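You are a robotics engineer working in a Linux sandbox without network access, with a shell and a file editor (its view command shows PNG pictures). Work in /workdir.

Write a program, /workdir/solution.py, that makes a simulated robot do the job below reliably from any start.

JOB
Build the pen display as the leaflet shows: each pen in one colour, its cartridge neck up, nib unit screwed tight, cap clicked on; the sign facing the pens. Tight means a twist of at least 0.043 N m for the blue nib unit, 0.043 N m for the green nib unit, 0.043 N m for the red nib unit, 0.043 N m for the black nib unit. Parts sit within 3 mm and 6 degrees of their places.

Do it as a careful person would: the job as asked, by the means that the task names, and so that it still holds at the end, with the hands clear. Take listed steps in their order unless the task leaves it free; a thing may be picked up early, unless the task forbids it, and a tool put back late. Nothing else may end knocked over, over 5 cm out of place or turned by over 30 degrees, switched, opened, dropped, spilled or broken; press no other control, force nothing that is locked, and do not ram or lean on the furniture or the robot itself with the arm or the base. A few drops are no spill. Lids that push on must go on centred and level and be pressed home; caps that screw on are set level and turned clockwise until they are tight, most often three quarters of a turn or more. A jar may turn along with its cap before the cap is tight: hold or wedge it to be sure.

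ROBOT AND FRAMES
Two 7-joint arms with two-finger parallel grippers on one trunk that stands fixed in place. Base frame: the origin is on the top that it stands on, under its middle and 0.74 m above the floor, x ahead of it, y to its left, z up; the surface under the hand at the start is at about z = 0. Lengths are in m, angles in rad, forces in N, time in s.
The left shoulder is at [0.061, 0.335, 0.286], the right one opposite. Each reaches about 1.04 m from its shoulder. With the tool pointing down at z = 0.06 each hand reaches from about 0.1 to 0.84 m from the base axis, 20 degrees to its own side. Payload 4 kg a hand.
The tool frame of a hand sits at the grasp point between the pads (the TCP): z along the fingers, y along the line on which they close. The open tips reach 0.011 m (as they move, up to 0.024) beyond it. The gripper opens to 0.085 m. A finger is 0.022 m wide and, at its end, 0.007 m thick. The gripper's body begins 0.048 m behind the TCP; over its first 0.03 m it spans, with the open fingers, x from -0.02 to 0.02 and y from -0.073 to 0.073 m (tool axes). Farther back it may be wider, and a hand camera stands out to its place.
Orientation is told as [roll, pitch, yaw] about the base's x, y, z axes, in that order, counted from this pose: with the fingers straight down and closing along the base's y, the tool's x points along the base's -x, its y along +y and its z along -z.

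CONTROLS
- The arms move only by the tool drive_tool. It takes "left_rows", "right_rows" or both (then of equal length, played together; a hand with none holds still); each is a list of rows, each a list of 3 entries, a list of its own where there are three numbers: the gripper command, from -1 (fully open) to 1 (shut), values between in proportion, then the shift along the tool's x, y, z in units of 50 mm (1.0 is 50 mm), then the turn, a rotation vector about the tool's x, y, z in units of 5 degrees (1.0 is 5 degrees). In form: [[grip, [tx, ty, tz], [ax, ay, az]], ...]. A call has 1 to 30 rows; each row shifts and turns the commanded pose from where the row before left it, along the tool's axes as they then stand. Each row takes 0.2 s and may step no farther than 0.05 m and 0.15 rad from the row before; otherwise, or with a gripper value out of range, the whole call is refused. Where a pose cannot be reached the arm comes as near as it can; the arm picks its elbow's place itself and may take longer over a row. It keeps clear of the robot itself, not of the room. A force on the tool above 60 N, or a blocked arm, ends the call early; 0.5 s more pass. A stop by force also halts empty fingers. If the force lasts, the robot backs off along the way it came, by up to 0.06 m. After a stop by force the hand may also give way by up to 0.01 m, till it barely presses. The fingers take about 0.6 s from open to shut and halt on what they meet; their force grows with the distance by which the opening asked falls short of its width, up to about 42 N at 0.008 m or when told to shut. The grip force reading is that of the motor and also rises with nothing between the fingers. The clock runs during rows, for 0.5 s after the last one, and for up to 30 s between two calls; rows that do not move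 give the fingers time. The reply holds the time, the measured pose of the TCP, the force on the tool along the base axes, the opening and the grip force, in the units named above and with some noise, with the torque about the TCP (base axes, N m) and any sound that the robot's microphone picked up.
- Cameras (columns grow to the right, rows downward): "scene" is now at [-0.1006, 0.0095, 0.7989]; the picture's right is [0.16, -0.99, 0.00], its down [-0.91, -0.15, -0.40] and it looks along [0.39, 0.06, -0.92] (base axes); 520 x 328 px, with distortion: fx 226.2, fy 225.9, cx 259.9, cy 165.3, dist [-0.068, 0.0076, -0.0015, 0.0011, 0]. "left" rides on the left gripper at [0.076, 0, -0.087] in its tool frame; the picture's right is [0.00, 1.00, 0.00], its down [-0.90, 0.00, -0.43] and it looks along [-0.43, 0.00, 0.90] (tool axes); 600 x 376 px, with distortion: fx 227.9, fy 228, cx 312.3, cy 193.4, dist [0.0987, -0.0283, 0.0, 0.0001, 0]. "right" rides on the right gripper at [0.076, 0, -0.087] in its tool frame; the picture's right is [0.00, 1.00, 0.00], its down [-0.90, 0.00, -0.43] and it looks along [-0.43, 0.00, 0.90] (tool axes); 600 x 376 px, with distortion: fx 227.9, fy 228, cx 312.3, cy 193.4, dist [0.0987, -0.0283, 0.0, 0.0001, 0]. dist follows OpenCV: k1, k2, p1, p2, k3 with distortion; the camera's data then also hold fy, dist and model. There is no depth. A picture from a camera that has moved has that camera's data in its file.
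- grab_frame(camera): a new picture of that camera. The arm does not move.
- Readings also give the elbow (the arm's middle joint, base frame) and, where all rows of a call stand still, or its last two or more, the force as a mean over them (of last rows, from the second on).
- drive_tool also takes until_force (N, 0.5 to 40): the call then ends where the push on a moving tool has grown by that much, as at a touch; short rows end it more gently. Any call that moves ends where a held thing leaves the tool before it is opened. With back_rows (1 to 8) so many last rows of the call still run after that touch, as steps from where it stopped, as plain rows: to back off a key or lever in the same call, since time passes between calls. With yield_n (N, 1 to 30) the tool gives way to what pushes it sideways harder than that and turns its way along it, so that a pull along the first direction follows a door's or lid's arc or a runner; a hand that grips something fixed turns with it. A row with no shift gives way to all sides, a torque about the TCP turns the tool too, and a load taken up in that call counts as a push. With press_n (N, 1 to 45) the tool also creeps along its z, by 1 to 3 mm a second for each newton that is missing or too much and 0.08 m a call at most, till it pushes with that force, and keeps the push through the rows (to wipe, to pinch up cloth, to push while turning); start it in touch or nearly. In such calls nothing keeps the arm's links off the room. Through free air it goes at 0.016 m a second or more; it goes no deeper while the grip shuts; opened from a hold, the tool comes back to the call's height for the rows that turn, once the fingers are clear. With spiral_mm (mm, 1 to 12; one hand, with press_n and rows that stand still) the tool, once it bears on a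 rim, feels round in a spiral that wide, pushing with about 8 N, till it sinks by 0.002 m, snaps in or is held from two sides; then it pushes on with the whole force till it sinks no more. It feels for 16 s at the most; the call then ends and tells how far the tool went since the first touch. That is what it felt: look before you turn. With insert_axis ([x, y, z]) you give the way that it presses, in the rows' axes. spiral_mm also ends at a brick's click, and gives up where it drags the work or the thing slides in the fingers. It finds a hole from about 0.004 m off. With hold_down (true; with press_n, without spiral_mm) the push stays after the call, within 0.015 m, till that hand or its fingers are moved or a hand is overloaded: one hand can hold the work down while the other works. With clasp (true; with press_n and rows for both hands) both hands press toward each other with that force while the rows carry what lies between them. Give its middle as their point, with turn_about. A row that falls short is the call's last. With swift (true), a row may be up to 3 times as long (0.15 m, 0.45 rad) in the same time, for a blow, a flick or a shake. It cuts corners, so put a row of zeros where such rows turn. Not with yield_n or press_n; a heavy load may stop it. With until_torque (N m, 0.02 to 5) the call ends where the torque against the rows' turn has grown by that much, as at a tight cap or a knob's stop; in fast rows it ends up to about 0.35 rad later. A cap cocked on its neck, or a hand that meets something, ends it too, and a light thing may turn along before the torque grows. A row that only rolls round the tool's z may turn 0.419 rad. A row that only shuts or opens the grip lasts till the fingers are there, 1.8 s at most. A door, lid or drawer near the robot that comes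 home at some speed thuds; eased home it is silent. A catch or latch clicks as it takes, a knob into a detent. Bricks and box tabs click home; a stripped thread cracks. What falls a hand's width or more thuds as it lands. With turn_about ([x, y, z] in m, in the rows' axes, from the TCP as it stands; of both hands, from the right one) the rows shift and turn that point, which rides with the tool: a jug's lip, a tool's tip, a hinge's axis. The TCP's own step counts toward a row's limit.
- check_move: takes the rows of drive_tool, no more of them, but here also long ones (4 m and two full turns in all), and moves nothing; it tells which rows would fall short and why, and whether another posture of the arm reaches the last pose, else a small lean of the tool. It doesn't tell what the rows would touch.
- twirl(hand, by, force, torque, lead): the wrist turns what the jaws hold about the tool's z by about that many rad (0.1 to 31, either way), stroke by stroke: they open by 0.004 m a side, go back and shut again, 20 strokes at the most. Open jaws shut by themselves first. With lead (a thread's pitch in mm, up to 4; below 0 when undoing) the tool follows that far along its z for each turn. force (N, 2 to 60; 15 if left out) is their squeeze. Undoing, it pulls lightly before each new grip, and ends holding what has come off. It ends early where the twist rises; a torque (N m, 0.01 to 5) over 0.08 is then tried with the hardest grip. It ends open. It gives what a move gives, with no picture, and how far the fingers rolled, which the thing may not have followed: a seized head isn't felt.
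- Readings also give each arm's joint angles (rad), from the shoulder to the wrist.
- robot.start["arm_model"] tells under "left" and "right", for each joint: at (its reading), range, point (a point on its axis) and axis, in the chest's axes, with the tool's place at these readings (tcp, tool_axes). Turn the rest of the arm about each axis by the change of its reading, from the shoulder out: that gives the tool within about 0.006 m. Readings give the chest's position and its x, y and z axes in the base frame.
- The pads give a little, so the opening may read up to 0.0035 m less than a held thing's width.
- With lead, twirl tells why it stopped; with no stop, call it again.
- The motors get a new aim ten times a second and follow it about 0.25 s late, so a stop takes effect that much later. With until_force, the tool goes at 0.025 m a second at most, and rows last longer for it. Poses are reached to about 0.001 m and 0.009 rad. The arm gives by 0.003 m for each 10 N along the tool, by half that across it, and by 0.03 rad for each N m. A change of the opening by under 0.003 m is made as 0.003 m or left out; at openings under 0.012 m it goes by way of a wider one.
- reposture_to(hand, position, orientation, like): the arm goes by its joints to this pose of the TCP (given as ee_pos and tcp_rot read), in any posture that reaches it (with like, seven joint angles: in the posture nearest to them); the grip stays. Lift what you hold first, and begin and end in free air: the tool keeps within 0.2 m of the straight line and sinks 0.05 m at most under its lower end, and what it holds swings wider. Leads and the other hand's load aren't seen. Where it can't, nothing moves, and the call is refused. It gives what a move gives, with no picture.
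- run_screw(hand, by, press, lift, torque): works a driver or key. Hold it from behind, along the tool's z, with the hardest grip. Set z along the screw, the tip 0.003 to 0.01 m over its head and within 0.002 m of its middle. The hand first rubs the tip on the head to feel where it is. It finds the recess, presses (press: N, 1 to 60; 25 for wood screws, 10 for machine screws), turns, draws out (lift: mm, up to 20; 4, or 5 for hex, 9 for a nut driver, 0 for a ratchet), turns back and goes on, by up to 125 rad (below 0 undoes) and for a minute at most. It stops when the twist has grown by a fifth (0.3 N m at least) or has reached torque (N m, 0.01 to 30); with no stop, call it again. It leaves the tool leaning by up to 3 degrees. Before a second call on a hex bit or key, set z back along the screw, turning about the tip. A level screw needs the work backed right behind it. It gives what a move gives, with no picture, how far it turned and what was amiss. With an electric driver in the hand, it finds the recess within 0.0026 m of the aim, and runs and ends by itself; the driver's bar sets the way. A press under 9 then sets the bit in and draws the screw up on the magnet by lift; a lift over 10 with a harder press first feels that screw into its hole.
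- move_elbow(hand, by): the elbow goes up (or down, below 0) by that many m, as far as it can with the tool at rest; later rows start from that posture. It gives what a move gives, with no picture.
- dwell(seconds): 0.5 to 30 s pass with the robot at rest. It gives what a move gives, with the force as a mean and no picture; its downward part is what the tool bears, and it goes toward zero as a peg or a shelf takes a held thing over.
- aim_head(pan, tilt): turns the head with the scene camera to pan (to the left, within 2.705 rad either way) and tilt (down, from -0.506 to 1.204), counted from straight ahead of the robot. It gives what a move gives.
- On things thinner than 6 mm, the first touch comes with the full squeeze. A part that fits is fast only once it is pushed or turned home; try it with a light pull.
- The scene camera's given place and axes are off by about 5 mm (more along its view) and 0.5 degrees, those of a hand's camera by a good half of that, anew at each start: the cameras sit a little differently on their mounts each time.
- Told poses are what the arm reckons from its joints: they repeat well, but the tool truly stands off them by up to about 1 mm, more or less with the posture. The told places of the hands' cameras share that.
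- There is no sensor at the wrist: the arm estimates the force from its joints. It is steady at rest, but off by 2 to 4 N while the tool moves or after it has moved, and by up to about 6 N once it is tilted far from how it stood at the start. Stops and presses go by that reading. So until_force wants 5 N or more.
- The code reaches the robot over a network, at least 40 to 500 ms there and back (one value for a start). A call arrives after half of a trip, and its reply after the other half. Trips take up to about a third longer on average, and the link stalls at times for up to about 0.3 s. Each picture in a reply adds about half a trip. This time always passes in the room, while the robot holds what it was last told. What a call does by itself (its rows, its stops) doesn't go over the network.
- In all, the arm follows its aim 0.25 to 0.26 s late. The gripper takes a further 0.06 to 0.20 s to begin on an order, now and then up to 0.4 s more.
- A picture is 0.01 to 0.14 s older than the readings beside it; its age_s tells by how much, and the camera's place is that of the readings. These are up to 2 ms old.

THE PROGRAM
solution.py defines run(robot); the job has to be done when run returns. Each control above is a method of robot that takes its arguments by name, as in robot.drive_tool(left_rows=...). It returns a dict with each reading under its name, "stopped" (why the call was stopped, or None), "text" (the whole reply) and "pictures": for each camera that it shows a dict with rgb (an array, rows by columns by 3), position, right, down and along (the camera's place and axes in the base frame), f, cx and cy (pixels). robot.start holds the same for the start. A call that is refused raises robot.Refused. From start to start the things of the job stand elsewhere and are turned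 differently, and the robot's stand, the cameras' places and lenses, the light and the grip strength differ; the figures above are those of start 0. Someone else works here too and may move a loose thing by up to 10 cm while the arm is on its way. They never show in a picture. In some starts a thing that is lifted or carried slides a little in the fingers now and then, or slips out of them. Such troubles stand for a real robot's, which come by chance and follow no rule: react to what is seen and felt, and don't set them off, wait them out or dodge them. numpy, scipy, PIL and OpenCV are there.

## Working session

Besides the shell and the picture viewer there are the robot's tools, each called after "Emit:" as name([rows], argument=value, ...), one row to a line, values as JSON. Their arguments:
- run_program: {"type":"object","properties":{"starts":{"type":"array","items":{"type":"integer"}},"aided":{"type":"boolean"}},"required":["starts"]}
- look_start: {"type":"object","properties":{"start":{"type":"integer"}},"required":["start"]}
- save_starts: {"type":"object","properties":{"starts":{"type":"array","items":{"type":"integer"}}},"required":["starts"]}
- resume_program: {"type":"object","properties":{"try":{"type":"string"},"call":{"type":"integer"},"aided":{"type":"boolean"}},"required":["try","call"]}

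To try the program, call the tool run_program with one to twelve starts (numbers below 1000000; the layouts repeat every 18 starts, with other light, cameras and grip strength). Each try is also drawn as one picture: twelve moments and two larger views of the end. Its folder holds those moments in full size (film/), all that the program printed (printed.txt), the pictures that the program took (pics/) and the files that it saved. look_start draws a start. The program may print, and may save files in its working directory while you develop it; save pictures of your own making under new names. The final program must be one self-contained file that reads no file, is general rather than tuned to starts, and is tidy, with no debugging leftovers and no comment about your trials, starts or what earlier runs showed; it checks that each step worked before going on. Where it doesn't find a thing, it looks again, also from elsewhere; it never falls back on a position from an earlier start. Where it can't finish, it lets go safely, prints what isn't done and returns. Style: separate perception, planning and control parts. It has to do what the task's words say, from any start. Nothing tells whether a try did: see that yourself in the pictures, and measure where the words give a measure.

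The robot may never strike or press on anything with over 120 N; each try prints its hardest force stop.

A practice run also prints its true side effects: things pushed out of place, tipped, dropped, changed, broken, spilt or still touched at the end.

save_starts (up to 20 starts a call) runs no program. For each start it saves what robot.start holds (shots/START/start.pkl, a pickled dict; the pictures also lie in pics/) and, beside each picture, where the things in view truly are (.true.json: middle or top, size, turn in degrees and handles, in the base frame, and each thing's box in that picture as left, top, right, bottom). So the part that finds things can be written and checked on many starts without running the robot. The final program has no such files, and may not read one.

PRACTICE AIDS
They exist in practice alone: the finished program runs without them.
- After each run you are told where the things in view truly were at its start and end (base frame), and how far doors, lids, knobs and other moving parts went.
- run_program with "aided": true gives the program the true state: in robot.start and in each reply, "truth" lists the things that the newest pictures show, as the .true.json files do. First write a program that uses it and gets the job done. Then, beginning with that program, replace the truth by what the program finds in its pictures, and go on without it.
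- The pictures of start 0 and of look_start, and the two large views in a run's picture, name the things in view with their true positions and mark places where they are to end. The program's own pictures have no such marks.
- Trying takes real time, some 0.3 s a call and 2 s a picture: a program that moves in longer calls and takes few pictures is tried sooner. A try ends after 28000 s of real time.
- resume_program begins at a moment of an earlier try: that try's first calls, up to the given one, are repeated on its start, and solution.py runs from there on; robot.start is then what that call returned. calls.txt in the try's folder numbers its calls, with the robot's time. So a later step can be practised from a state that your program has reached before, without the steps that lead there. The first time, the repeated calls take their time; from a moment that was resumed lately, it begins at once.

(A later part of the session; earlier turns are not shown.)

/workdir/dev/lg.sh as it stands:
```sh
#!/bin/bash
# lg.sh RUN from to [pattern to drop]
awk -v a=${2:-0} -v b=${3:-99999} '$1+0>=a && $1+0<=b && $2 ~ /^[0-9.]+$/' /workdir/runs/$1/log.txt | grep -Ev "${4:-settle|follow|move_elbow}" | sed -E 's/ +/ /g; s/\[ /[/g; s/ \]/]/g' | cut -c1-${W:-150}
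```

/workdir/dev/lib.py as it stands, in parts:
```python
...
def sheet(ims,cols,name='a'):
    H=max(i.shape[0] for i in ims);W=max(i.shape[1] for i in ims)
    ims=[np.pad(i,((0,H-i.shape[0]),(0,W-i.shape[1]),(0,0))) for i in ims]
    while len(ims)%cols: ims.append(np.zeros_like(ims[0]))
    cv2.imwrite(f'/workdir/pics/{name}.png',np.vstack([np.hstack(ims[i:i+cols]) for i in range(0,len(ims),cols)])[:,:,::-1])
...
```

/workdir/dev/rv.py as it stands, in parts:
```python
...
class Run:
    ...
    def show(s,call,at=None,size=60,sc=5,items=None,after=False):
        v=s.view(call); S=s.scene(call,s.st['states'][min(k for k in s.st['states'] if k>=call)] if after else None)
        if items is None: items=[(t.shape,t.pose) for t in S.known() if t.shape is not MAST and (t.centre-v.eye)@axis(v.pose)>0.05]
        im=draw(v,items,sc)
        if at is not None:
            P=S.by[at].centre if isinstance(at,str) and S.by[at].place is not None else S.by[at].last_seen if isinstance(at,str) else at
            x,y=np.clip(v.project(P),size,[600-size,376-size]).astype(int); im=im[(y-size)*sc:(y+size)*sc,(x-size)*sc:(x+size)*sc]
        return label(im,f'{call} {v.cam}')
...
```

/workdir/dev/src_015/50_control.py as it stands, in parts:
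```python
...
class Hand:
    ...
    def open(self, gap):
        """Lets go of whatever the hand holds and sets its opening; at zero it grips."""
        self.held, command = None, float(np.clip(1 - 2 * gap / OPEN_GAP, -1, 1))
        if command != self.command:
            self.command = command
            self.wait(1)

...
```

View /workdir/pics/a.png

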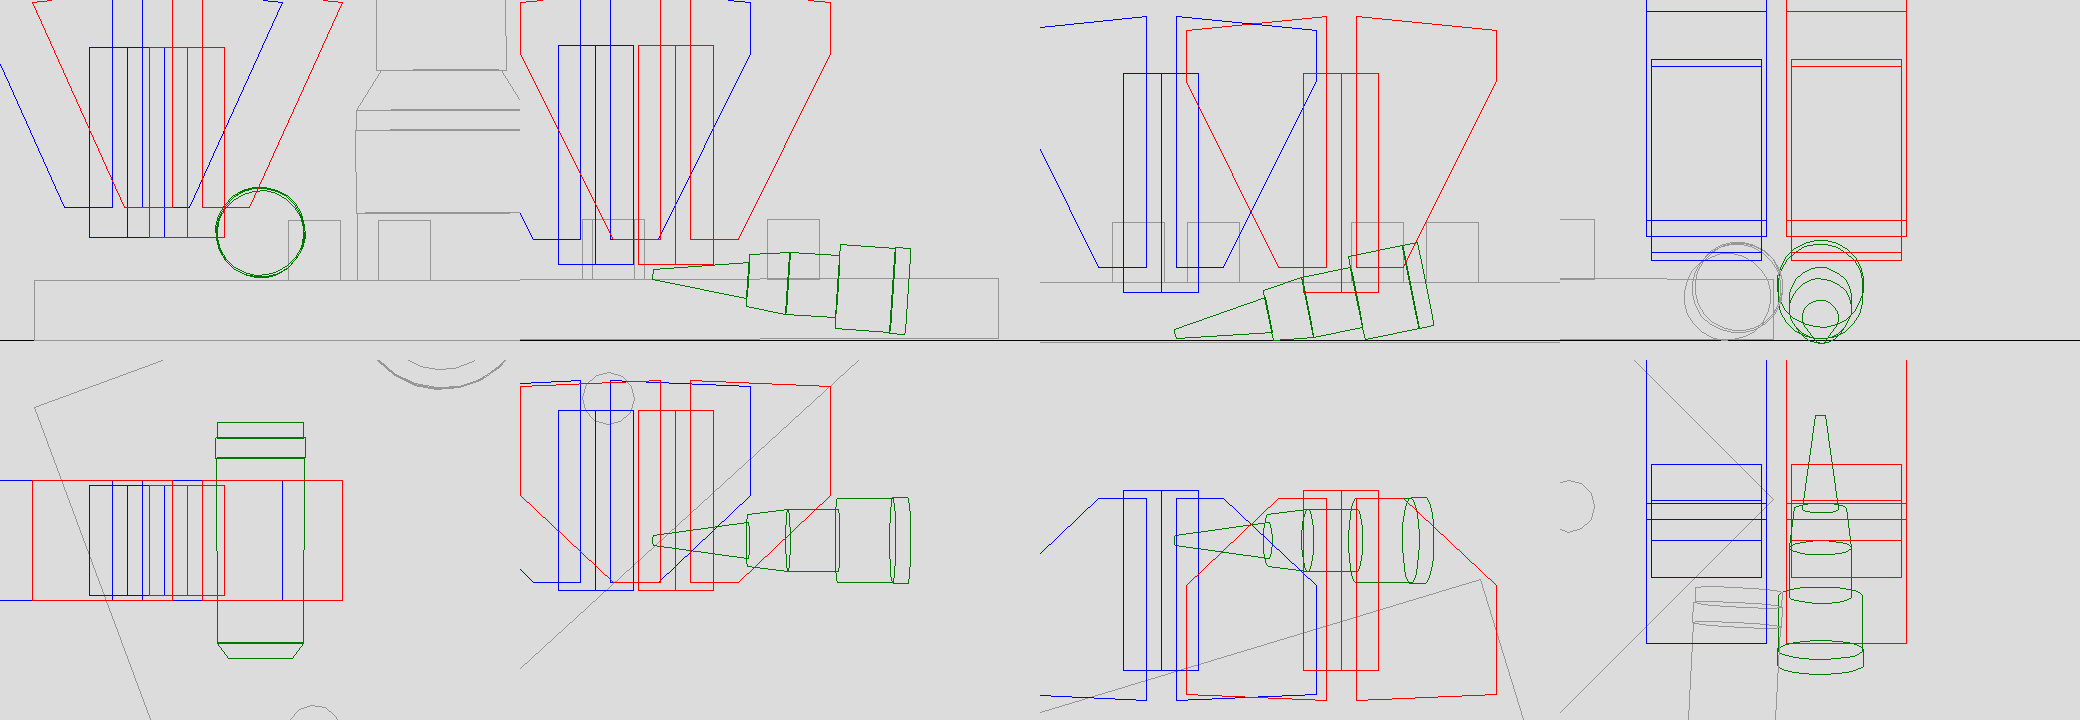

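```bash
cd /workdir && D='move_elbow|settle|follow|==|barrel '; W=120 dev/lg.sh 016_start3 572 584 "$D" | cut -c12-; echo; W=120 dev/lg.sh 016_start3 672 730 "$D" | cut -c12-; echo;  W=120 dev/lg.sh 016_start3 1100 1152 "move_elbow|follow|==" | cut -c12- | tail -22; echo; W=120 dev/lg.sh 016_start10 480 496 "$D" | cut -c12-; echo; W=120 dev/lg.sh 016_start5 235 312 "move_elbow|settle|follow|==" | cut -c12- | cut -c1-90; echo; W=120 dev/lg.sh 016_start2 1160 1210 "$D" | cut -c12-
```

```text
 confirm red nib unit 0.75 True at [168.47 -18.41 6.11] tilt 99 err [-0.53 1.59 0.11] tt 98
 take red nib unit right 0.27 3.36 0.00 33.20
 shut 16.70 17.20 [-0.02 0.12 -0.77]
 ! right drive_tool stopped in row 4 (right hand): the held thing left the tool; the commanded pose is now th
 PRINT Setback: the red nib unit slipped out of the fingers.

 hover right [1.21 -0.13 -0.09]
 twirl 0.04 the twist at the wrist rose to the torque asked for 19.30 [0.26 -0.32 2.47]
 twirl 0.05 the twist at the wrist rose to the torque asked for 19.60 [0.26 -0.02 2.27]
 seated blue nib unit 0.52 [-0.06 0.16 0.02] 1.13
 seated green nib unit 0.64 [-0.06 -0.94 1.27] 1.60
 seated red nib unit 0.56 [1.9 -0.14 14.02] 3.13
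 seated black nib unit 0.61 [-0.16 0.78 0.93] 1.16
 hover left [0.19 -2.98 0.4]
 twirl 10.66 None 12.80 [0.34 0.53 13.71]
 twirl 10.19 None 12.80 [1.44 0.63 13.41]
 twirl 3.00 None 12.80 [1.64 -0.07 13.51]
 twirl 3.00 None 12.80 [1.94 0.23 13.11]
 twirl 3.00 None 12.80 [2.64 0.23 13.11]
 twirl 3.00 None 13.10 [2.14 -0.17 13.81]
 PRINT Setback: the red nib unit did not come tight.
 hover left [0.2 0.2 -0.05]
 twirl 0.05 the twist at the wrist rose to the torque asked for 19.60 [-1.16 -0.46 -0.04]
 twirl 0.21 the twist at the wrist rose to the torque asked for 19.30 [-1.26 -0.36 -0.24]

 own view 0.07 [0.61 3.04] d[-2.88 0.53 0.1] r[0.01 -0.45 0.45]
 settle [-0.04 0.45 0.1] [-0.11 -0.23 0.05]
 settle [0.36 -0.05 0.7] [0.24 0.27 0.05]
 settle [-0.14 -0.85 -0.4] [-0.17 -0.23 -0.46]
 settle [0.36 0.15 0.6] [0.12 0.16 0.05]
 lowered teal sign [0. 0. 0.] [-0.14 0.45 26.3]
 ! left drive_tool stopped in row 2 (left hand): it sank and bears again, or is held from two sides; the comm
 spiral [-1.24 0.35 16.8]
 PRINT Setback: the teal sign did not go in.
 inspect teal sign 0.65 d[-22.22 -0.66 -0.28] r[0.03 -12.84 0.36]
 inspect2 0.61 d[0. -2.02 -0.] r[0.1 -0. 0.02] d[0.37 0. -2.78] r[0.24 -0.77 -1.05]
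 hover left [0.14 0.1 0.28]
 own view 0.17 [0.49 -4.19] d[3.63 0.43 0.47] r[-0.06 3.08 0.66]
 inspect teal sign 0.65 d[2.14 -0.58 3.09] r[-0.16 2.11 0.11]
 inspect2 0.70 d[0. -1.13 -0.] r[0.45 -0. 0.08] d[-0.15 -0. -0.88] r[-0.02 -0.26 0.11]
 hover left [-0.04 -0.31 0.29]
 own view 0.10 [0.56 1.77] d[-1.74 0.51 -0.02] r[-0.12 -0.63 0.53]
 settle [0.25 -0.27 0.15] [0.13 -0.06 -0.]
 settle [0.15 1.43 0.05] [0.07 -0.06 0.12]
 settle [-0.85 -0.77 0.15] [-0.32 0.24 0.08]
 settle [1.05 -0.87 3.45] [-0.15 0.12 0.05]
 PRINT Setback: the left hand fell short.

shut 12.00 12.40 [0.48 0.18 -0.48]
inspect black nib unit 0.69 d[-1.11 -0.4 0.99] r[-0. -1.73 -0.]
! left drive_tool stopped in row 12 (left hand): the held thing left the tool; the commanded pose is now the 
PRINT Setback: the black nib unit slipped out of the fingers.

shut 6.80 6.80 [-0.61 0.32 -0.83]
inspect green cartridge 0.74 d[-0.55 -0.29 -0.27] r[0.03 1.74 -0.]
inspect2 0.60 d[-0. -0.71 -0.01] r[-1.06 0. 0.03] d[-0.19 0. -6.01] r[-0. 0.06 -0.02]
barrel 0.55 [-0.18 -0.09 -0.01]
hover left [0.09 -0.32 -0.5]
own view 0.33 [-0.41 -0.75] d[0.6 -0.33 0.15] r[0.46 -0.12 -0.]
lowered green cartridge [0. 0. 0.] [0.58 -0.54 60.57]
lowered green cartridge [1.2 0. 0.] [1.38 -0.84 60.77]
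lowered green cartridge [-1.2 0. 0.] [-0.72 -0.34 60.47]
lowered green cartridge [0. 1.2 0.] [-0.02 1.56 60.67]
lowered green cartridge [-0. -1.2 0.] [0.38 -1.74 60.47]
lowered green cartridge [1.34 1.34 0.] [1.38 1.36 60.47]
lowered green cartridge [-1.34 -1.34 0.] [-1.52 -1.44 60.47]
lowered green cartridge [-1.34 1.34 0.] [-0.92 1.16 52.47]
lowered green cartridge [1.34 -1.34 0.] [1.48 -2.54 52.97]
lowered green cartridge [2.8 0. 0.] [2.88 -0.14 52.57]
lowered green cartridge [-2.8 0. 0.] [-2.72 -0.74 52.87]
lowered green cartridge [0. 2.8 0.] [0.28 2.56 51.77]
lowered green cartridge [-0. -2.8 0.] [0.68 -3.74 51.77]
PRINT Setback: the green cartridge did not go in.
inspect green cartridge 0.69 d[10.36 2.43 -1.42] r[-0.56 9.53 1.09]
inspect2 0.61 d[-0. -1.56 -0.] r[0.01 0. -0.] d[-0.77 -0. -6.03] r[-0.01 0.05 -0.05]
barrel 0.92 [-0.23 -0.56 0.]
hover left [-0.83 -0.79 -0.14]
own view 0.71 [-1.41 1.45] d[-1.41 -1.11 0.48] r[0.87 -0.68 -0.01]
lowered green cartridge [0. 0. 0.] [0.42 1.16 1.91]

 shut 25.50 26.00 [0.18 -0.03 0.34]
 inspect purple ink bottle 0.67 d[-0.23 0.49 -0.06] r[-0.1 0.13 -0.03]
 inspect2 0.64 d[0. -0.19 -0.] r[0.03 -0. 0.01] d[0.54 -0. -0.01] r[0.01 -0.47 -0.06]
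 hover right [0.27 -0.26 -0.29]
 own view 0.13 [0.11 0.36] d[-0.87 0.07 1.01] r[-0.15 -0.43 0.]
 inspect purple ink bottle 0.66 d[0.21 0.89 3.06] r[-0.26 0.69 -0.08]
 inspect2 0.65 d[0. 0.31 -0.] r[-0.04 0. -0.01] d[0.75 0. -0.13] r[0. 0.13 -0.02]
 hover right [-0.02 0.1 -0.05]
 own view 0.21 [-0.09 -3.26] d[2.17 -0.05 1.17] r[0.37 2.84 0.04]
 lowered purple ink bottle [0. 0. 0.] [-0.28 0.37 23.8]
 spiral [-1.38 -0.23 22.1]
 PRINT Setback: the purple ink bottle did not go in.
 inspect purple ink bottle 0.67 d[5.09 0.56 1.3] r[-0.19 6.13 -0.03]
 inspect2 0.68 d[0. -0.52 -0.] r[0.29 -0. 0.02] d[0.85 -0. 0.44] r[0. 0.34 -0.05]
 hover right [0.09 0.13 0.23]
 own view 0.33 [-0.98 -0.01] d[-0.5 -0.74 0.99] r[1.42 0.5 0.]
 lowered purple ink bottle [0. 0. 0.] [0.26 0.45 0.42]
```

```bash
cd /workdir && export OMP_NUM_THREADS=1 OPENBLAS_NUM_THREADS=1; grep -n "barrel 0.55" runs/016_start5/log.txt | cut -c1-40;  grep -h "handover" runs/016_start2/log.txt | cut -c1-90 | head -4; grep -h " barrel [01]" runs/016_*/log.txt | awk '{printf "%s ",$4}'; echo; for f in runs/016_*/log.txt; do awk '/== /{if(t)printf "%.1f ",t; t=0} /twirl/{t+=$4}' $f; done; echo; python - <<'E'
exec(open('/workdir/dev/rv.py').read().split("if __name__")[0])
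r=Run('016_start5'); ks=sorted(r.V)
near=lambda c:max(k for k in ks if k<=c)
ims=[r.show(near(c),'green barrel',size=60,sc=4) for c in (252,)]+[r.show(c,'red nib unit',size=60,sc=4) for c in [k for k in ks if 570<k<=610][:4]]
r=Run('016_start2'); ks=sorted(r.V)
ims+=[r.show(c,'blue nib unit',size=60,sc=4) for c in [k for k in ks if 598<k<=625][:3]]
sheet(ims,4)
E
```

```text
133: 253  479.8 barrel 0.55 [-0.18 -0.09
 389  687.0 handover black nib unit 0.66 d[-0.37 -0.27  0.32] r[ 0.09 -0.75  0.51]
 474  912.4 handover green nib unit 0.56 d[-0.47 -0.18  0.06] r[ 0.09 -3.37  0.38]
 605 1228.2 handover blue nib unit 0.44 d[7.68 0.21 4.39] r[-0.07 -3.08  0.87]
 622 1252.8 handover blue nib unit 0.41 d[-2.63 -0.95  2.7 ] r[ 0.   -8.41  1.11]
blue green red black blue green red black blue green red black blue green red black blue blue red red black black green green green green blue red black red red black black blue blue blue green red black 0.70 0.77 0.24 0.92 0.46 0.32 0.89 1.00 0.47 0.34 0.56 0.37 0.98 0.93 0.95 1.00 0.00 0.15 0.44 0.35 blue green red black red red blue blue blue green green green black black black red red red blue green red black 0.78 0.77 0.58 0.75 0.91 1.00 0.87 1.00 0.93 0.78 0.91 blue green red black red red red green green blue blue blue blue blue blue blue blue blue blue blue blue blue blue blue blue blue blue blue blue blue blue blue blue blue blue blue blue blue blue blue blue blue blue green red black black black black blue blue blue red red red green green green blue green red black 0.77 0.85 0.50 0.64 0.82 0.73 0.78 0.74 0.56 0.57 0.67 0.09 0.93 0.64 0.14 0.17 0.08 0.69 0.43 0.92 1.00 0.77 0.97 0.61 blue green red black red red red black black black blue blue blue green green green blue green red black 0.58 0.43 0.80 0.92 0.66 0.67 0.80 0.60 0.78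 0.76 0.75 0.93 0.59 0.84 0.97 0.95 0.93 1.00 1.00 0.82 0.76 0.74 0.93 blue green red black green green black black black blue blue blue red red red green green green green green green green green green green green green green green green green green green green green green green green green green green green green green blue green red black blue blue blue black black black green green green red red red blue green red black 0.55 0.92 0.69 0.47 0.57 0.83 0.92 0.59 0.62 0.39 0.86 0.90 blue green red black red red blue blue blue green green green black black black red red red red red blue green red black 0.39 0.13 0.68 0.60 0.84 1.00 0.51 0.40 0.34 0.00 0.93 1.00 0.00 0.00 1.00 0.97 0.35 0.30 1.00 0.78 blue green red black red red red green green blue blue blue black black black green green green green green green green green green green green green green green green green green green green green green green green green green green green green green blue green red black red red red blue blue blue black black black green green green blue green red black 0.95 0.95 0.92 0.85 0.76 0.84 0.94 0.84 0.87 0.94 
19.3 20.6 19.4 19.0 19.2 18.9 19.1 19.7 18.9 18.9 19.5 0.4 20.9 19.1 20.4 18.9 0.1 32.9 0.3 19.2 18.9 18.8 19.3 19.3 18.8 18.9 18.8 19.2 18.9 
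```

View /workdir/pics/a.png

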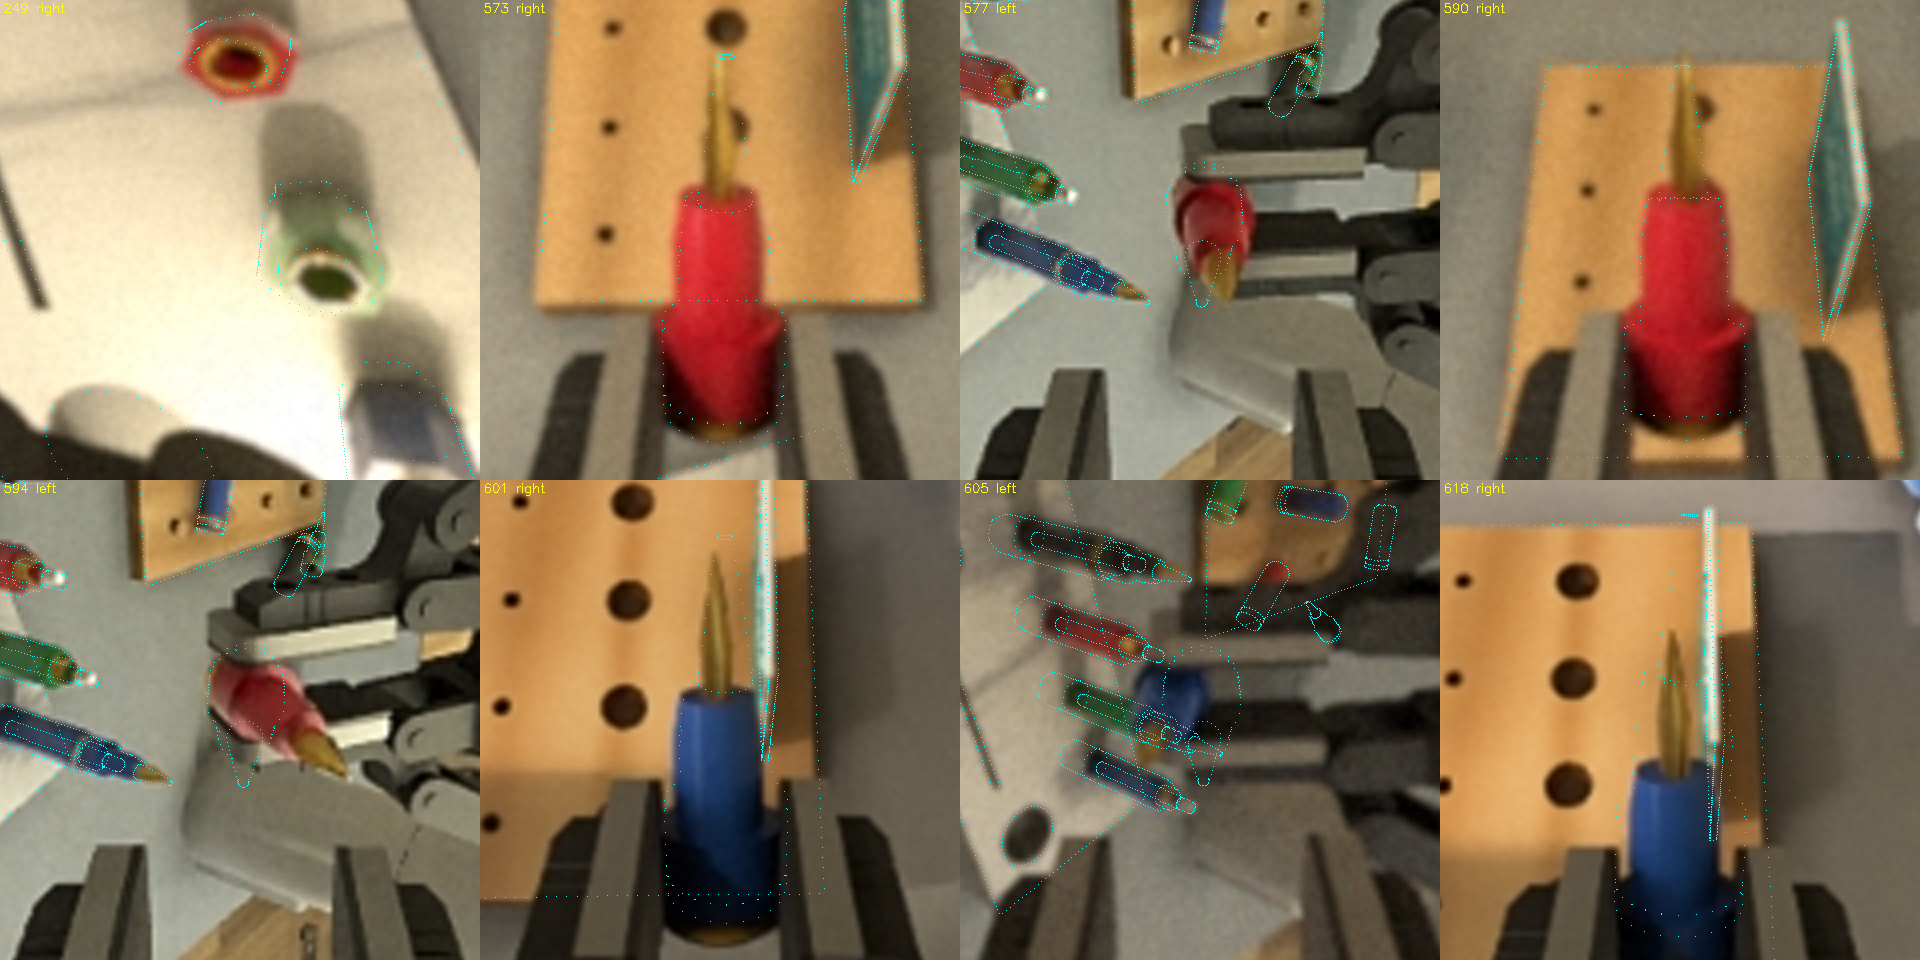

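```bash
cd /workdir/dev/src; wc -l *; cat 00_head* 10_shapes*
```

```text
    98 00_head.py
   247 10_shapes.py
   146 20_views.py
   149 22_edges.py
   204 24_parts.py
   211 28_scene.py
    96 40_kinematics.py
   110 42_routes.py
   317 44_grasps.py
   130 50_control.py
   123 52_eyes.py
   263 54_skills.py
   120 60_job.py
  2214 total
"""Builds the pen display that the leaflet shows, with a two-armed robot.

The file has five parts: geometry, models of the things, perception, planning and control. The job at
the end ties them together. Poses are 4 x 4 matrices in the base frame, lengths are in metres.
"""
import functools
import itertools
from dataclasses import dataclass, field

import cv2
import numpy as np
from scipy import ndimage
from scipy.spatial.transform import Rotation

MM = 0.001
DEG = np.pi / 180
X, Y, Z = np.eye(3)


# ======================================================================================================
# Geometry
# ======================================================================================================

def unit(vectors):
    vectors = np.asarray(vectors, float)
    return vectors / np.maximum(np.linalg.norm(vectors, axis=-1, keepdims=True), 1e-12)


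def angle_between(a, b):
    return float(np.arccos(np.clip(unit(a) @ unit(b), -1, 1)))


def skew(v):
    return np.array([[0, -v[2], v[1]], [v[2], 0, -v[0]], [-v[1], v[0], 0]])


def shift(vector):
    pose = np.eye(4)
    pose[:3, 3] = vector
    return pose


def turn(rotation_vector):
    pose = np.eye(4)
    angle = np.linalg.norm(rotation_vector)
    if angle > 1e-12:
        k = skew(np.asarray(rotation_vector) / angle)
        pose[:3, :3] += np.sin(angle) * k + (1 - np.cos(angle)) * k @ k
    return pose


def rotation_of(pose):
    return Rotation.from_matrix(pose[:3, :3]).as_rotvec()


def inverse(pose):
    result = np.eye(4)
    result[:3, :3] = pose[:3, :3].T
    result[:3, 3] = -pose[:3, 3] @ pose[:3, :3]
    return result


def transform(pose, points):
    return np.asarray(points) @ pose[:3, :3].T + pose[:3, 3]


def origin(pose):
    return pose[:3, 3]


def axis(pose):
    return pose[:3, 2]


def yaw_of(pose):
    return float(np.arctan2(pose[1, 0], pose[0, 0]))


def heading(angle):
    return np.array([np.cos(angle), np.sin(angle), 0.0])


def pose_along(position, z_axis, x_hint):
    """The pose at a position with the given z axis and its x axis as near to the hint as can be."""
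    pose = shift(position)
    pose[:3, 2] = unit(z_axis)
    pose[:3, 1] = unit(np.cross(z_axis, x_hint))
    pose[:3, 0] = np.cross(pose[:3, 1], pose[:3, 2])
    return pose


def swing(a, b):
    """The rotation vector of the shortest turn from one direction to another."""
    return unit(np.cross(a, b)) * angle_between(a, b)


def distance(a, b):
    return float(np.linalg.norm(origin(a) - origin(b)))


# ======================================================================================================
# Models of the things and of the gripper
# ======================================================================================================

class Piece:
    """A convex solid between two polygons with the same number of corners."""

    def __init__(self, bottom, top, material):
        self.bottom, self.top, self.material = np.array(bottom, float), np.array(top, float), material
        self.corners = np.vstack([self.bottom, self.top])
        base, ahead = self.bottom, np.roll(self.bottom, -1, axis=0)
        lid = np.cross(base[1] - base[0], base[2] - base[0])
        normals = unit(np.vstack([np.cross(ahead - base, self.top - base), lid, lid]))
        anchors = np.vstack([base, base[0], self.top[0]])
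        normals *= np.sign(np.sum((anchors - self.corners.mean(0)) * normals, axis=1))[:, None]
        self.normals, self.offsets = normals, np.sum(normals * anchors, axis=1)

    def moved(self, pose):
        return Piece(transform(pose, self.bottom), transform(pose, self.top), self.material)

    def edges(self):
        """Each edge as its two ends and the normals of its two faces."""
        count = len(self.bottom)
        for i in range(count):
            j = (i + 1) % count
            yield self.bottom[j], self.top[j], self.normals[i], self.normals[j]
            yield self.bottom[i], self.bottom[j], self.normals[i], self.normals[count]
            yield self.top[i], self.top[j], self.normals[i], self.normals[count + 1]

    def faces(self):
        """Each face as quadrilaterals, with its normal."""
        count = len(self.bottom)
        for i in range(count):
            j = (i + 1) % count
            yield (self.bottom[i], self.bottom[j], self.top[j], self.top[i]), self.normals[i]
        for ring, normal in ((self.bottom, self.normals[count]), (self.top, self.normals[count + 1])):
            for i in range(count // 2 - 1):
                yield (ring[i], ring[i + 1], ring[-i - 2], ring[-i - 1]), normal


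def polygon(radius, z, sides=24):
    """A regular polygon with a flat toward +x; the radius is that of its flats."""
    angles = (np.arange(sides) + 0.5) * 2 * np.pi / sides
    radius = radius / np.cos(np.pi / sides) if sides < 12 else radius
    return np.c_[radius * np.cos(angles), radius * np.sin(angles), np.full(sides, z)]


def rectangle(x0, x1, y0, y1, z):
    return np.array([[x0, y0, z], [x1, y0, z], [x1, y1, z], [x0, y1, z]], float)


def bevelled(x, y, bevel, z):
    """A rectangle of these half sides with its corners cut off."""
    half = [(x - bevel, -y), (x, bevel - y), (x, y - bevel), (x - bevel, y)]
    return np.array([(side * a, side * b, z) for side in (1, -1) for a, b in half], float)


def lathe(z0, z1, r0, r1, material, sides=24):
    """A cylinder or cone around z, given in millimetres."""
    return Piece(polygon(r0, z0, sides) * MM, polygon(r1, z1, sides) * MM, material)


def box(xs, ys, zs, material):
    """A box, given by its ranges in millimetres."""
    return Piece(rectangle(*xs, *ys, zs[0]) * MM, rectangle(*xs, *ys, zs[1]) * MM, material)


def extruded(half_width, outline, material='black'):
    """A prism along x, given by its outline in millimetres."""
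    return Piece(*(np.array([(x, y, z) for y, z in outline]) * MM for x in (-half_width, half_width)), material)


def midpoints(length, spacing):
    count = max(1, round(length / spacing))
    return (np.arange(count) + 0.5) / count


class Shape:
    """A union of convex pieces. Marks are outlines by which it is found, its top face lying to their left."""

    def __init__(self, pieces, marks=(), spacing=2 * MM):
        self.pieces, self.marks, self.spacing = pieces, marks, spacing
        self.materials = np.array([piece.material for piece in pieces] + [''])
        self.normals = np.vstack([piece.normals for piece in pieces])
        self.offsets = np.concatenate([piece.offsets for piece in pieces])
        self.firsts = np.cumsum([0] + [len(piece.offsets) for piece in pieces[:-1]])
        corners = np.vstack([piece.corners for piece in pieces])
        self.low, self.high = corners.min(0), corners.max(0)
        self.centre = (self.low + self.high) / 2
        self.radius = np.linalg.norm(corners - self.centre, axis=1).max()

    def clearance(self, points):
        """A lower bound on each point's distance from the shape, negative inside."""
        heights = points @ self.normals.T - self.offsets
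        return np.maximum.reduceat(heights, self.firsts, axis=1).min(1)

    def cast(self, eye, points, margin=0.0):
        """What the rays from the eye through the points meet first: its material, and the share of the way to it."""
        rate = (points - eye) @ self.normals.T
        crossing = (self.offsets + margin - self.normals @ eye) / np.where(rate == 0, 1e-12, rate)
        enter = np.maximum.reduceat(np.where(rate < 0, crossing, 0), self.firsts, axis=1)
        leave = np.minimum.reduceat(np.where(rate >= 0, crossing, np.inf), self.firsts, axis=1)
        enter = np.c_[np.where(enter < leave, enter, np.inf), np.full(len(points), 1e6)]
        return self.materials[enter.argmin(1)], enter.min(1)

    def edges(self):
        """Points along the marks, or else along all edges: each with its direction and its faces' normals."""
        if self.marks:
            lines = [(a, b, Z, -Z) for mark in self.marks for a, b in zip(mark, np.roll(mark, -1, axis=0))]
        else:
            lines = [edge for piece in self.pieces for edge in piece.edges()]
        samples = [(a + share * (b - a), unit(b - a), first, second) for a, b, first, second in lines
                   for share in midpoints(np.linalg.norm(b - a), self.spacing)]
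        return np.array(samples).transpose(1, 0, 2)

    def outline(self, eye, pixel):
        """The edges seen from the eye: points, directions across them, and the materials behind and ahead."""
        points, along, first, second = self.edges
        rays = points - eye
        across = unit(np.cross(rays, along))
        if self.marks:
            return points, across, np.full(len(points), self.materials[0]), np.full(len(points), '')
        facing = np.array([np.sum(normal * rays, axis=1) < 0 for normal in (first, second)])
        sharp = np.sum(first * second, axis=1) < 0.7
        keep = (facing[0] != facing[1]) | (facing[0] & sharp)
        points, across = points[keep], across[keep]
        seen = self.cast(eye, points, -0.3 * MM)[1] > 1 - 0.5 * MM / np.linalg.norm(points - eye, axis=1)
        behind, ahead = (self.cast(eye, points + side * pixel * across)[0] for side in (-1, 1))
        flip = behind == ''
        across[flip] *= -1
        behind, ahead = np.where(flip, ahead, behind), np.where(flip, behind, ahead)
        keep = seen & (behind != ahead)
        return points[keep], across[keep], behind[keep], ahead[keep]

    @functools.cache
    def hull(self, step):
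        """Points along all edges and across all faces, for collision checks."""
        points = []
        for piece in self.pieces:
            for (a, b, c, d), _ in piece.faces():
                u = np.linspace(0, 1, 2 + int(np.linalg.norm(b - a) / step))[:, None, None]
                v = np.linspace(0, 1, 2 + int(np.linalg.norm(d - a) / step))[None, :, None]
                points.append(((a + u * (b - a)) * (1 - v) + (d + u * (c - d)) * v).reshape(-1, 3))
        points = np.vstack(points)
        points = points[np.unique(np.round(points / (step / 3)), axis=0, return_index=True)[1]]
        return points[self.clearance(points) > -0.5 * MM]


OPEN_GAP = 0.0853
CAMERA_IN_TOOL = pose_along([0.076, 0, -0.087], [-0.43, 0, 0.903], Y)


def fingertip(gap):
    """How far the fingertips reach beyond the TCP at an opening."""
    return 0.011 + np.sqrt(0.0575 ** 2 - (gap / 2 - 0.0057) ** 2) - 0.044


@functools.cache
def gripper(gap_mm):
    """The palm, the fingers and their links at an opening, in the tool's frame."""
    pad, tip = gap_mm / 2, fingertip(gap_mm * MM) / MM
    knuckle = (63 + 0.11 * gap_mm, -63 - 0.26 * gap_mm)
    links = ((11, [(pad, tip), (pad + 7.5, tip), (pad + 7.5, tip - 38), (pad, tip - 38)]),
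             (12, [(pad + 3, tip - 6), (pad + 12.5, tip - 6), (pad + 31, tip - 47), (pad + 3, tip - 50)]),
             (19, [(pad + 1, tip - 39), (pad + 14, tip - 39), (21, -84), (7, -84)]),
             (15, [(pad + 19, tip - 51), (pad + 31, tip - 47), knuckle, (30, -90)]))
    pieces = [extruded(width, [(side * y, z) for y, z in outline]) for width, outline in links for side in (1, -1)]
    return Shape(pieces + [extruded(14, [(-20, -50), (20, -50), (42, -82), (42, -105), (-42, -105), (-42, -82)])])


WRIST = Shape([lathe(-310, -100, 40, 40, 'white', 12), box((35, 102), (-15, 15), (-130, -84), 'black'),
               box((-56, -28), (-20, 20), (-125, -85), 'black'), box((35, 82), (-47, 47), (-165, -135), 'white')])
LIMB = Shape([lathe(0, 420, 50, 50, 'white', 12)])

PENS = ('blue', 'green', 'red', 'black')
INKS = ('purple', 'orange')
STAND_TOP, STAND_FLOOR = 30 * MM, 8 * MM
PEN_HOLES = {colour: np.array([x, -30, 0]) * MM for colour, x in zip(PENS, (-72, -24, 24, 72))}
INK_WELLS = {colour: np.array([x, 27, 0]) * MM for colour, x in zip(INKS, (-85, 85))}
SIGN_SLOT = np.array([0, 35, 0]) * MM

STAND = Shape([box((-120, 120), (-60, 60), (0, 30), 'white')], spacing=3 * MM, marks=[
    rectangle(-120, 120, -60, 60, 30) * MM, rectangle(-46, 46, -2.1, 2.1, 30)[::-1] * MM + SIGN_SLOT,
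    *(polygon(9, 30, 6)[::-1] * MM + hole for hole in PEN_HOLES.values()),
    *(polygon(18, 30)[::-1] * MM + well for well in INK_WELLS.values())])

BOARD_TOP, RACK_TOP, RACK_FLOOR = 12 * MM, 24 * MM, 6 * MM
ROWS = [[np.array([x, y, 0]) * MM for x in (-75, -25, 25, 75)] for y in (0, -52)]
RACK_SLOT = np.array([0, 58, 0]) * MM
RACK = Shape([box((-105, 105), (-80, 80), (0, 24), 'wood')], [rectangle(-105, 105, -80, 80, 24) * MM], 4 * MM)
BOARD = Shape([box((-105, 105), (-80, 80), (0, 12), 'wood')]
              + [lathe(12, 24, 5.2, 5.2, 'wood', 12).moved(shift(place)) for row in ROWS for place in row],
              [rectangle(-105, 105, -80, 80, 12) * MM], 4 * MM)
TRAY = Shape([Piece(bevelled(146, 111, 10, 0) * MM, bevelled(152, 117, 10, 44) * MM, 'grey'),
              Piece(rectangle(-135, 135, -100, 100, 44) * MM, rectangle(-80, 80, -45, 45, 115) * MM, 'grey')],
             [rectangle(-152, 152, -117, 117, 44) * MM, rectangle(-145, 145, -110, 110, 44)[::-1] * MM], 5 * MM)
LEANING = shift([0, -0.0965, 0.003]) @ turn(X * 54 * DEG)
LEAFLET = Shape([extruded(210, [(-97, 0), (97, 0), (95, 266), (-97, 3)], 'white')], spacing=5 * MM, marks=[
    transform(LEANING, rectangle(-210, 210, 0, 325, 0) * MM),
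    transform(LEANING, rectangle(31, 177, 12, 77, 0)[::-1] * MM)])
MAST = Shape([Piece(polygon(60, 0, 12) * MM, polygon(40, 800, 12) * MM - 0.1 * X, 'black')])


@dataclass(frozen=True)
class Kind:
    """A kind of part. Its origin is the middle of its lower end; lengths in the profile are millimetres."""
    name: str
    colours: tuple
    profile: tuple      # sections from below: (from, to, lower radius, upper radius, material or None for its colour)
    seat: float         # the height of its lower end in the finished display
    entry: float        # the height at which its lower end meets what takes it
    top_grip: float     # how far above its lower end the fingertips are when it is held from above
    flats: int = 0      # how many flat sides it has, one of them toward +x; none if it is round

    @property
    def length(self):
        return self.profile[-1][1] * MM

    def radius(self, height):
        heights = np.ravel([(low, high - 1e-6) for low, high, *_ in self.profile]) * MM
        return np.interp(height, heights, np.ravel([section[2:4] for section in self.profile]) * MM)

    def width(self, low, high):
        """Its greatest thickness between two heights."""
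        return 2 * self.radius(np.linspace(low, high, 20)).max()

    @functools.cache
    def shape(self, colour):
        if self is SIGN:
            return Shape([box((-1.5, 1.3), (-45, 45), (0, 110), 'white'), box((1.3, 1.5), (-45, 45), (0, 110), colour)])
        return Shape([lathe(*size, material or colour, 24 if material or not self.flats else self.flats)
                      for *size, material in self.profile])


BARREL = Kind('barrel', PENS, ((0, 78, 8.5, 8.5, None), (78, 86, 6, 6, 'gold')), STAND_FLOOR, STAND_TOP, 56 * MM, 6)
CARTRIDGE = Kind('cartridge', PENS, ((0, 65, 3.4, 3.4, None), (65, 73, 3.2, 3.2, 'white')), 34.5 * MM, 94 * MM, 58 * MM)
NIB = Kind('nib unit', PENS, ((0, 3, 8.6, 8.6, 'gold'), (3, 14, 8.5, 8.5, None), (14, 24, 6.2, 6.2, None),
                              (24, 32, 6.2, 5.2, None), (32, 51, 3.6, 1, 'gold')), 86.5 * MM, 107.5 * MM, 18 * MM)
CAP = Kind('cap', PENS, ((0, 3, 8.7, 8.7, None), (3, 7, 9, 9, 'gold'), (7, 44, 8.8, 8.7, None),
                         (44, 47, 8.7, 6.5, None)), 100 * MM, 138 * MM, 25 * MM)
BOTTLE = Kind('ink bottle', INKS, ((0, 13.5, 17, 17, None), (13.5, 30, 17.2, 17.2, 'white'), (30, 34, 17, 17, None),
                                   (34, 42, 17, 12, None), (42, 58.5, 13, 13, None)), STAND_FLOOR, STAND_TOP, 43 * MM)
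SIGN = Kind('sign', ('teal',), ((0, 110, 1.5, 1.5, None),), STAND_FLOOR, STAND_TOP, 85 * MM, 2)
LEAFLET_STEPS = (BARREL, CARTRIDGE, NIB, CAP, BOTTLE, SIGN)
```

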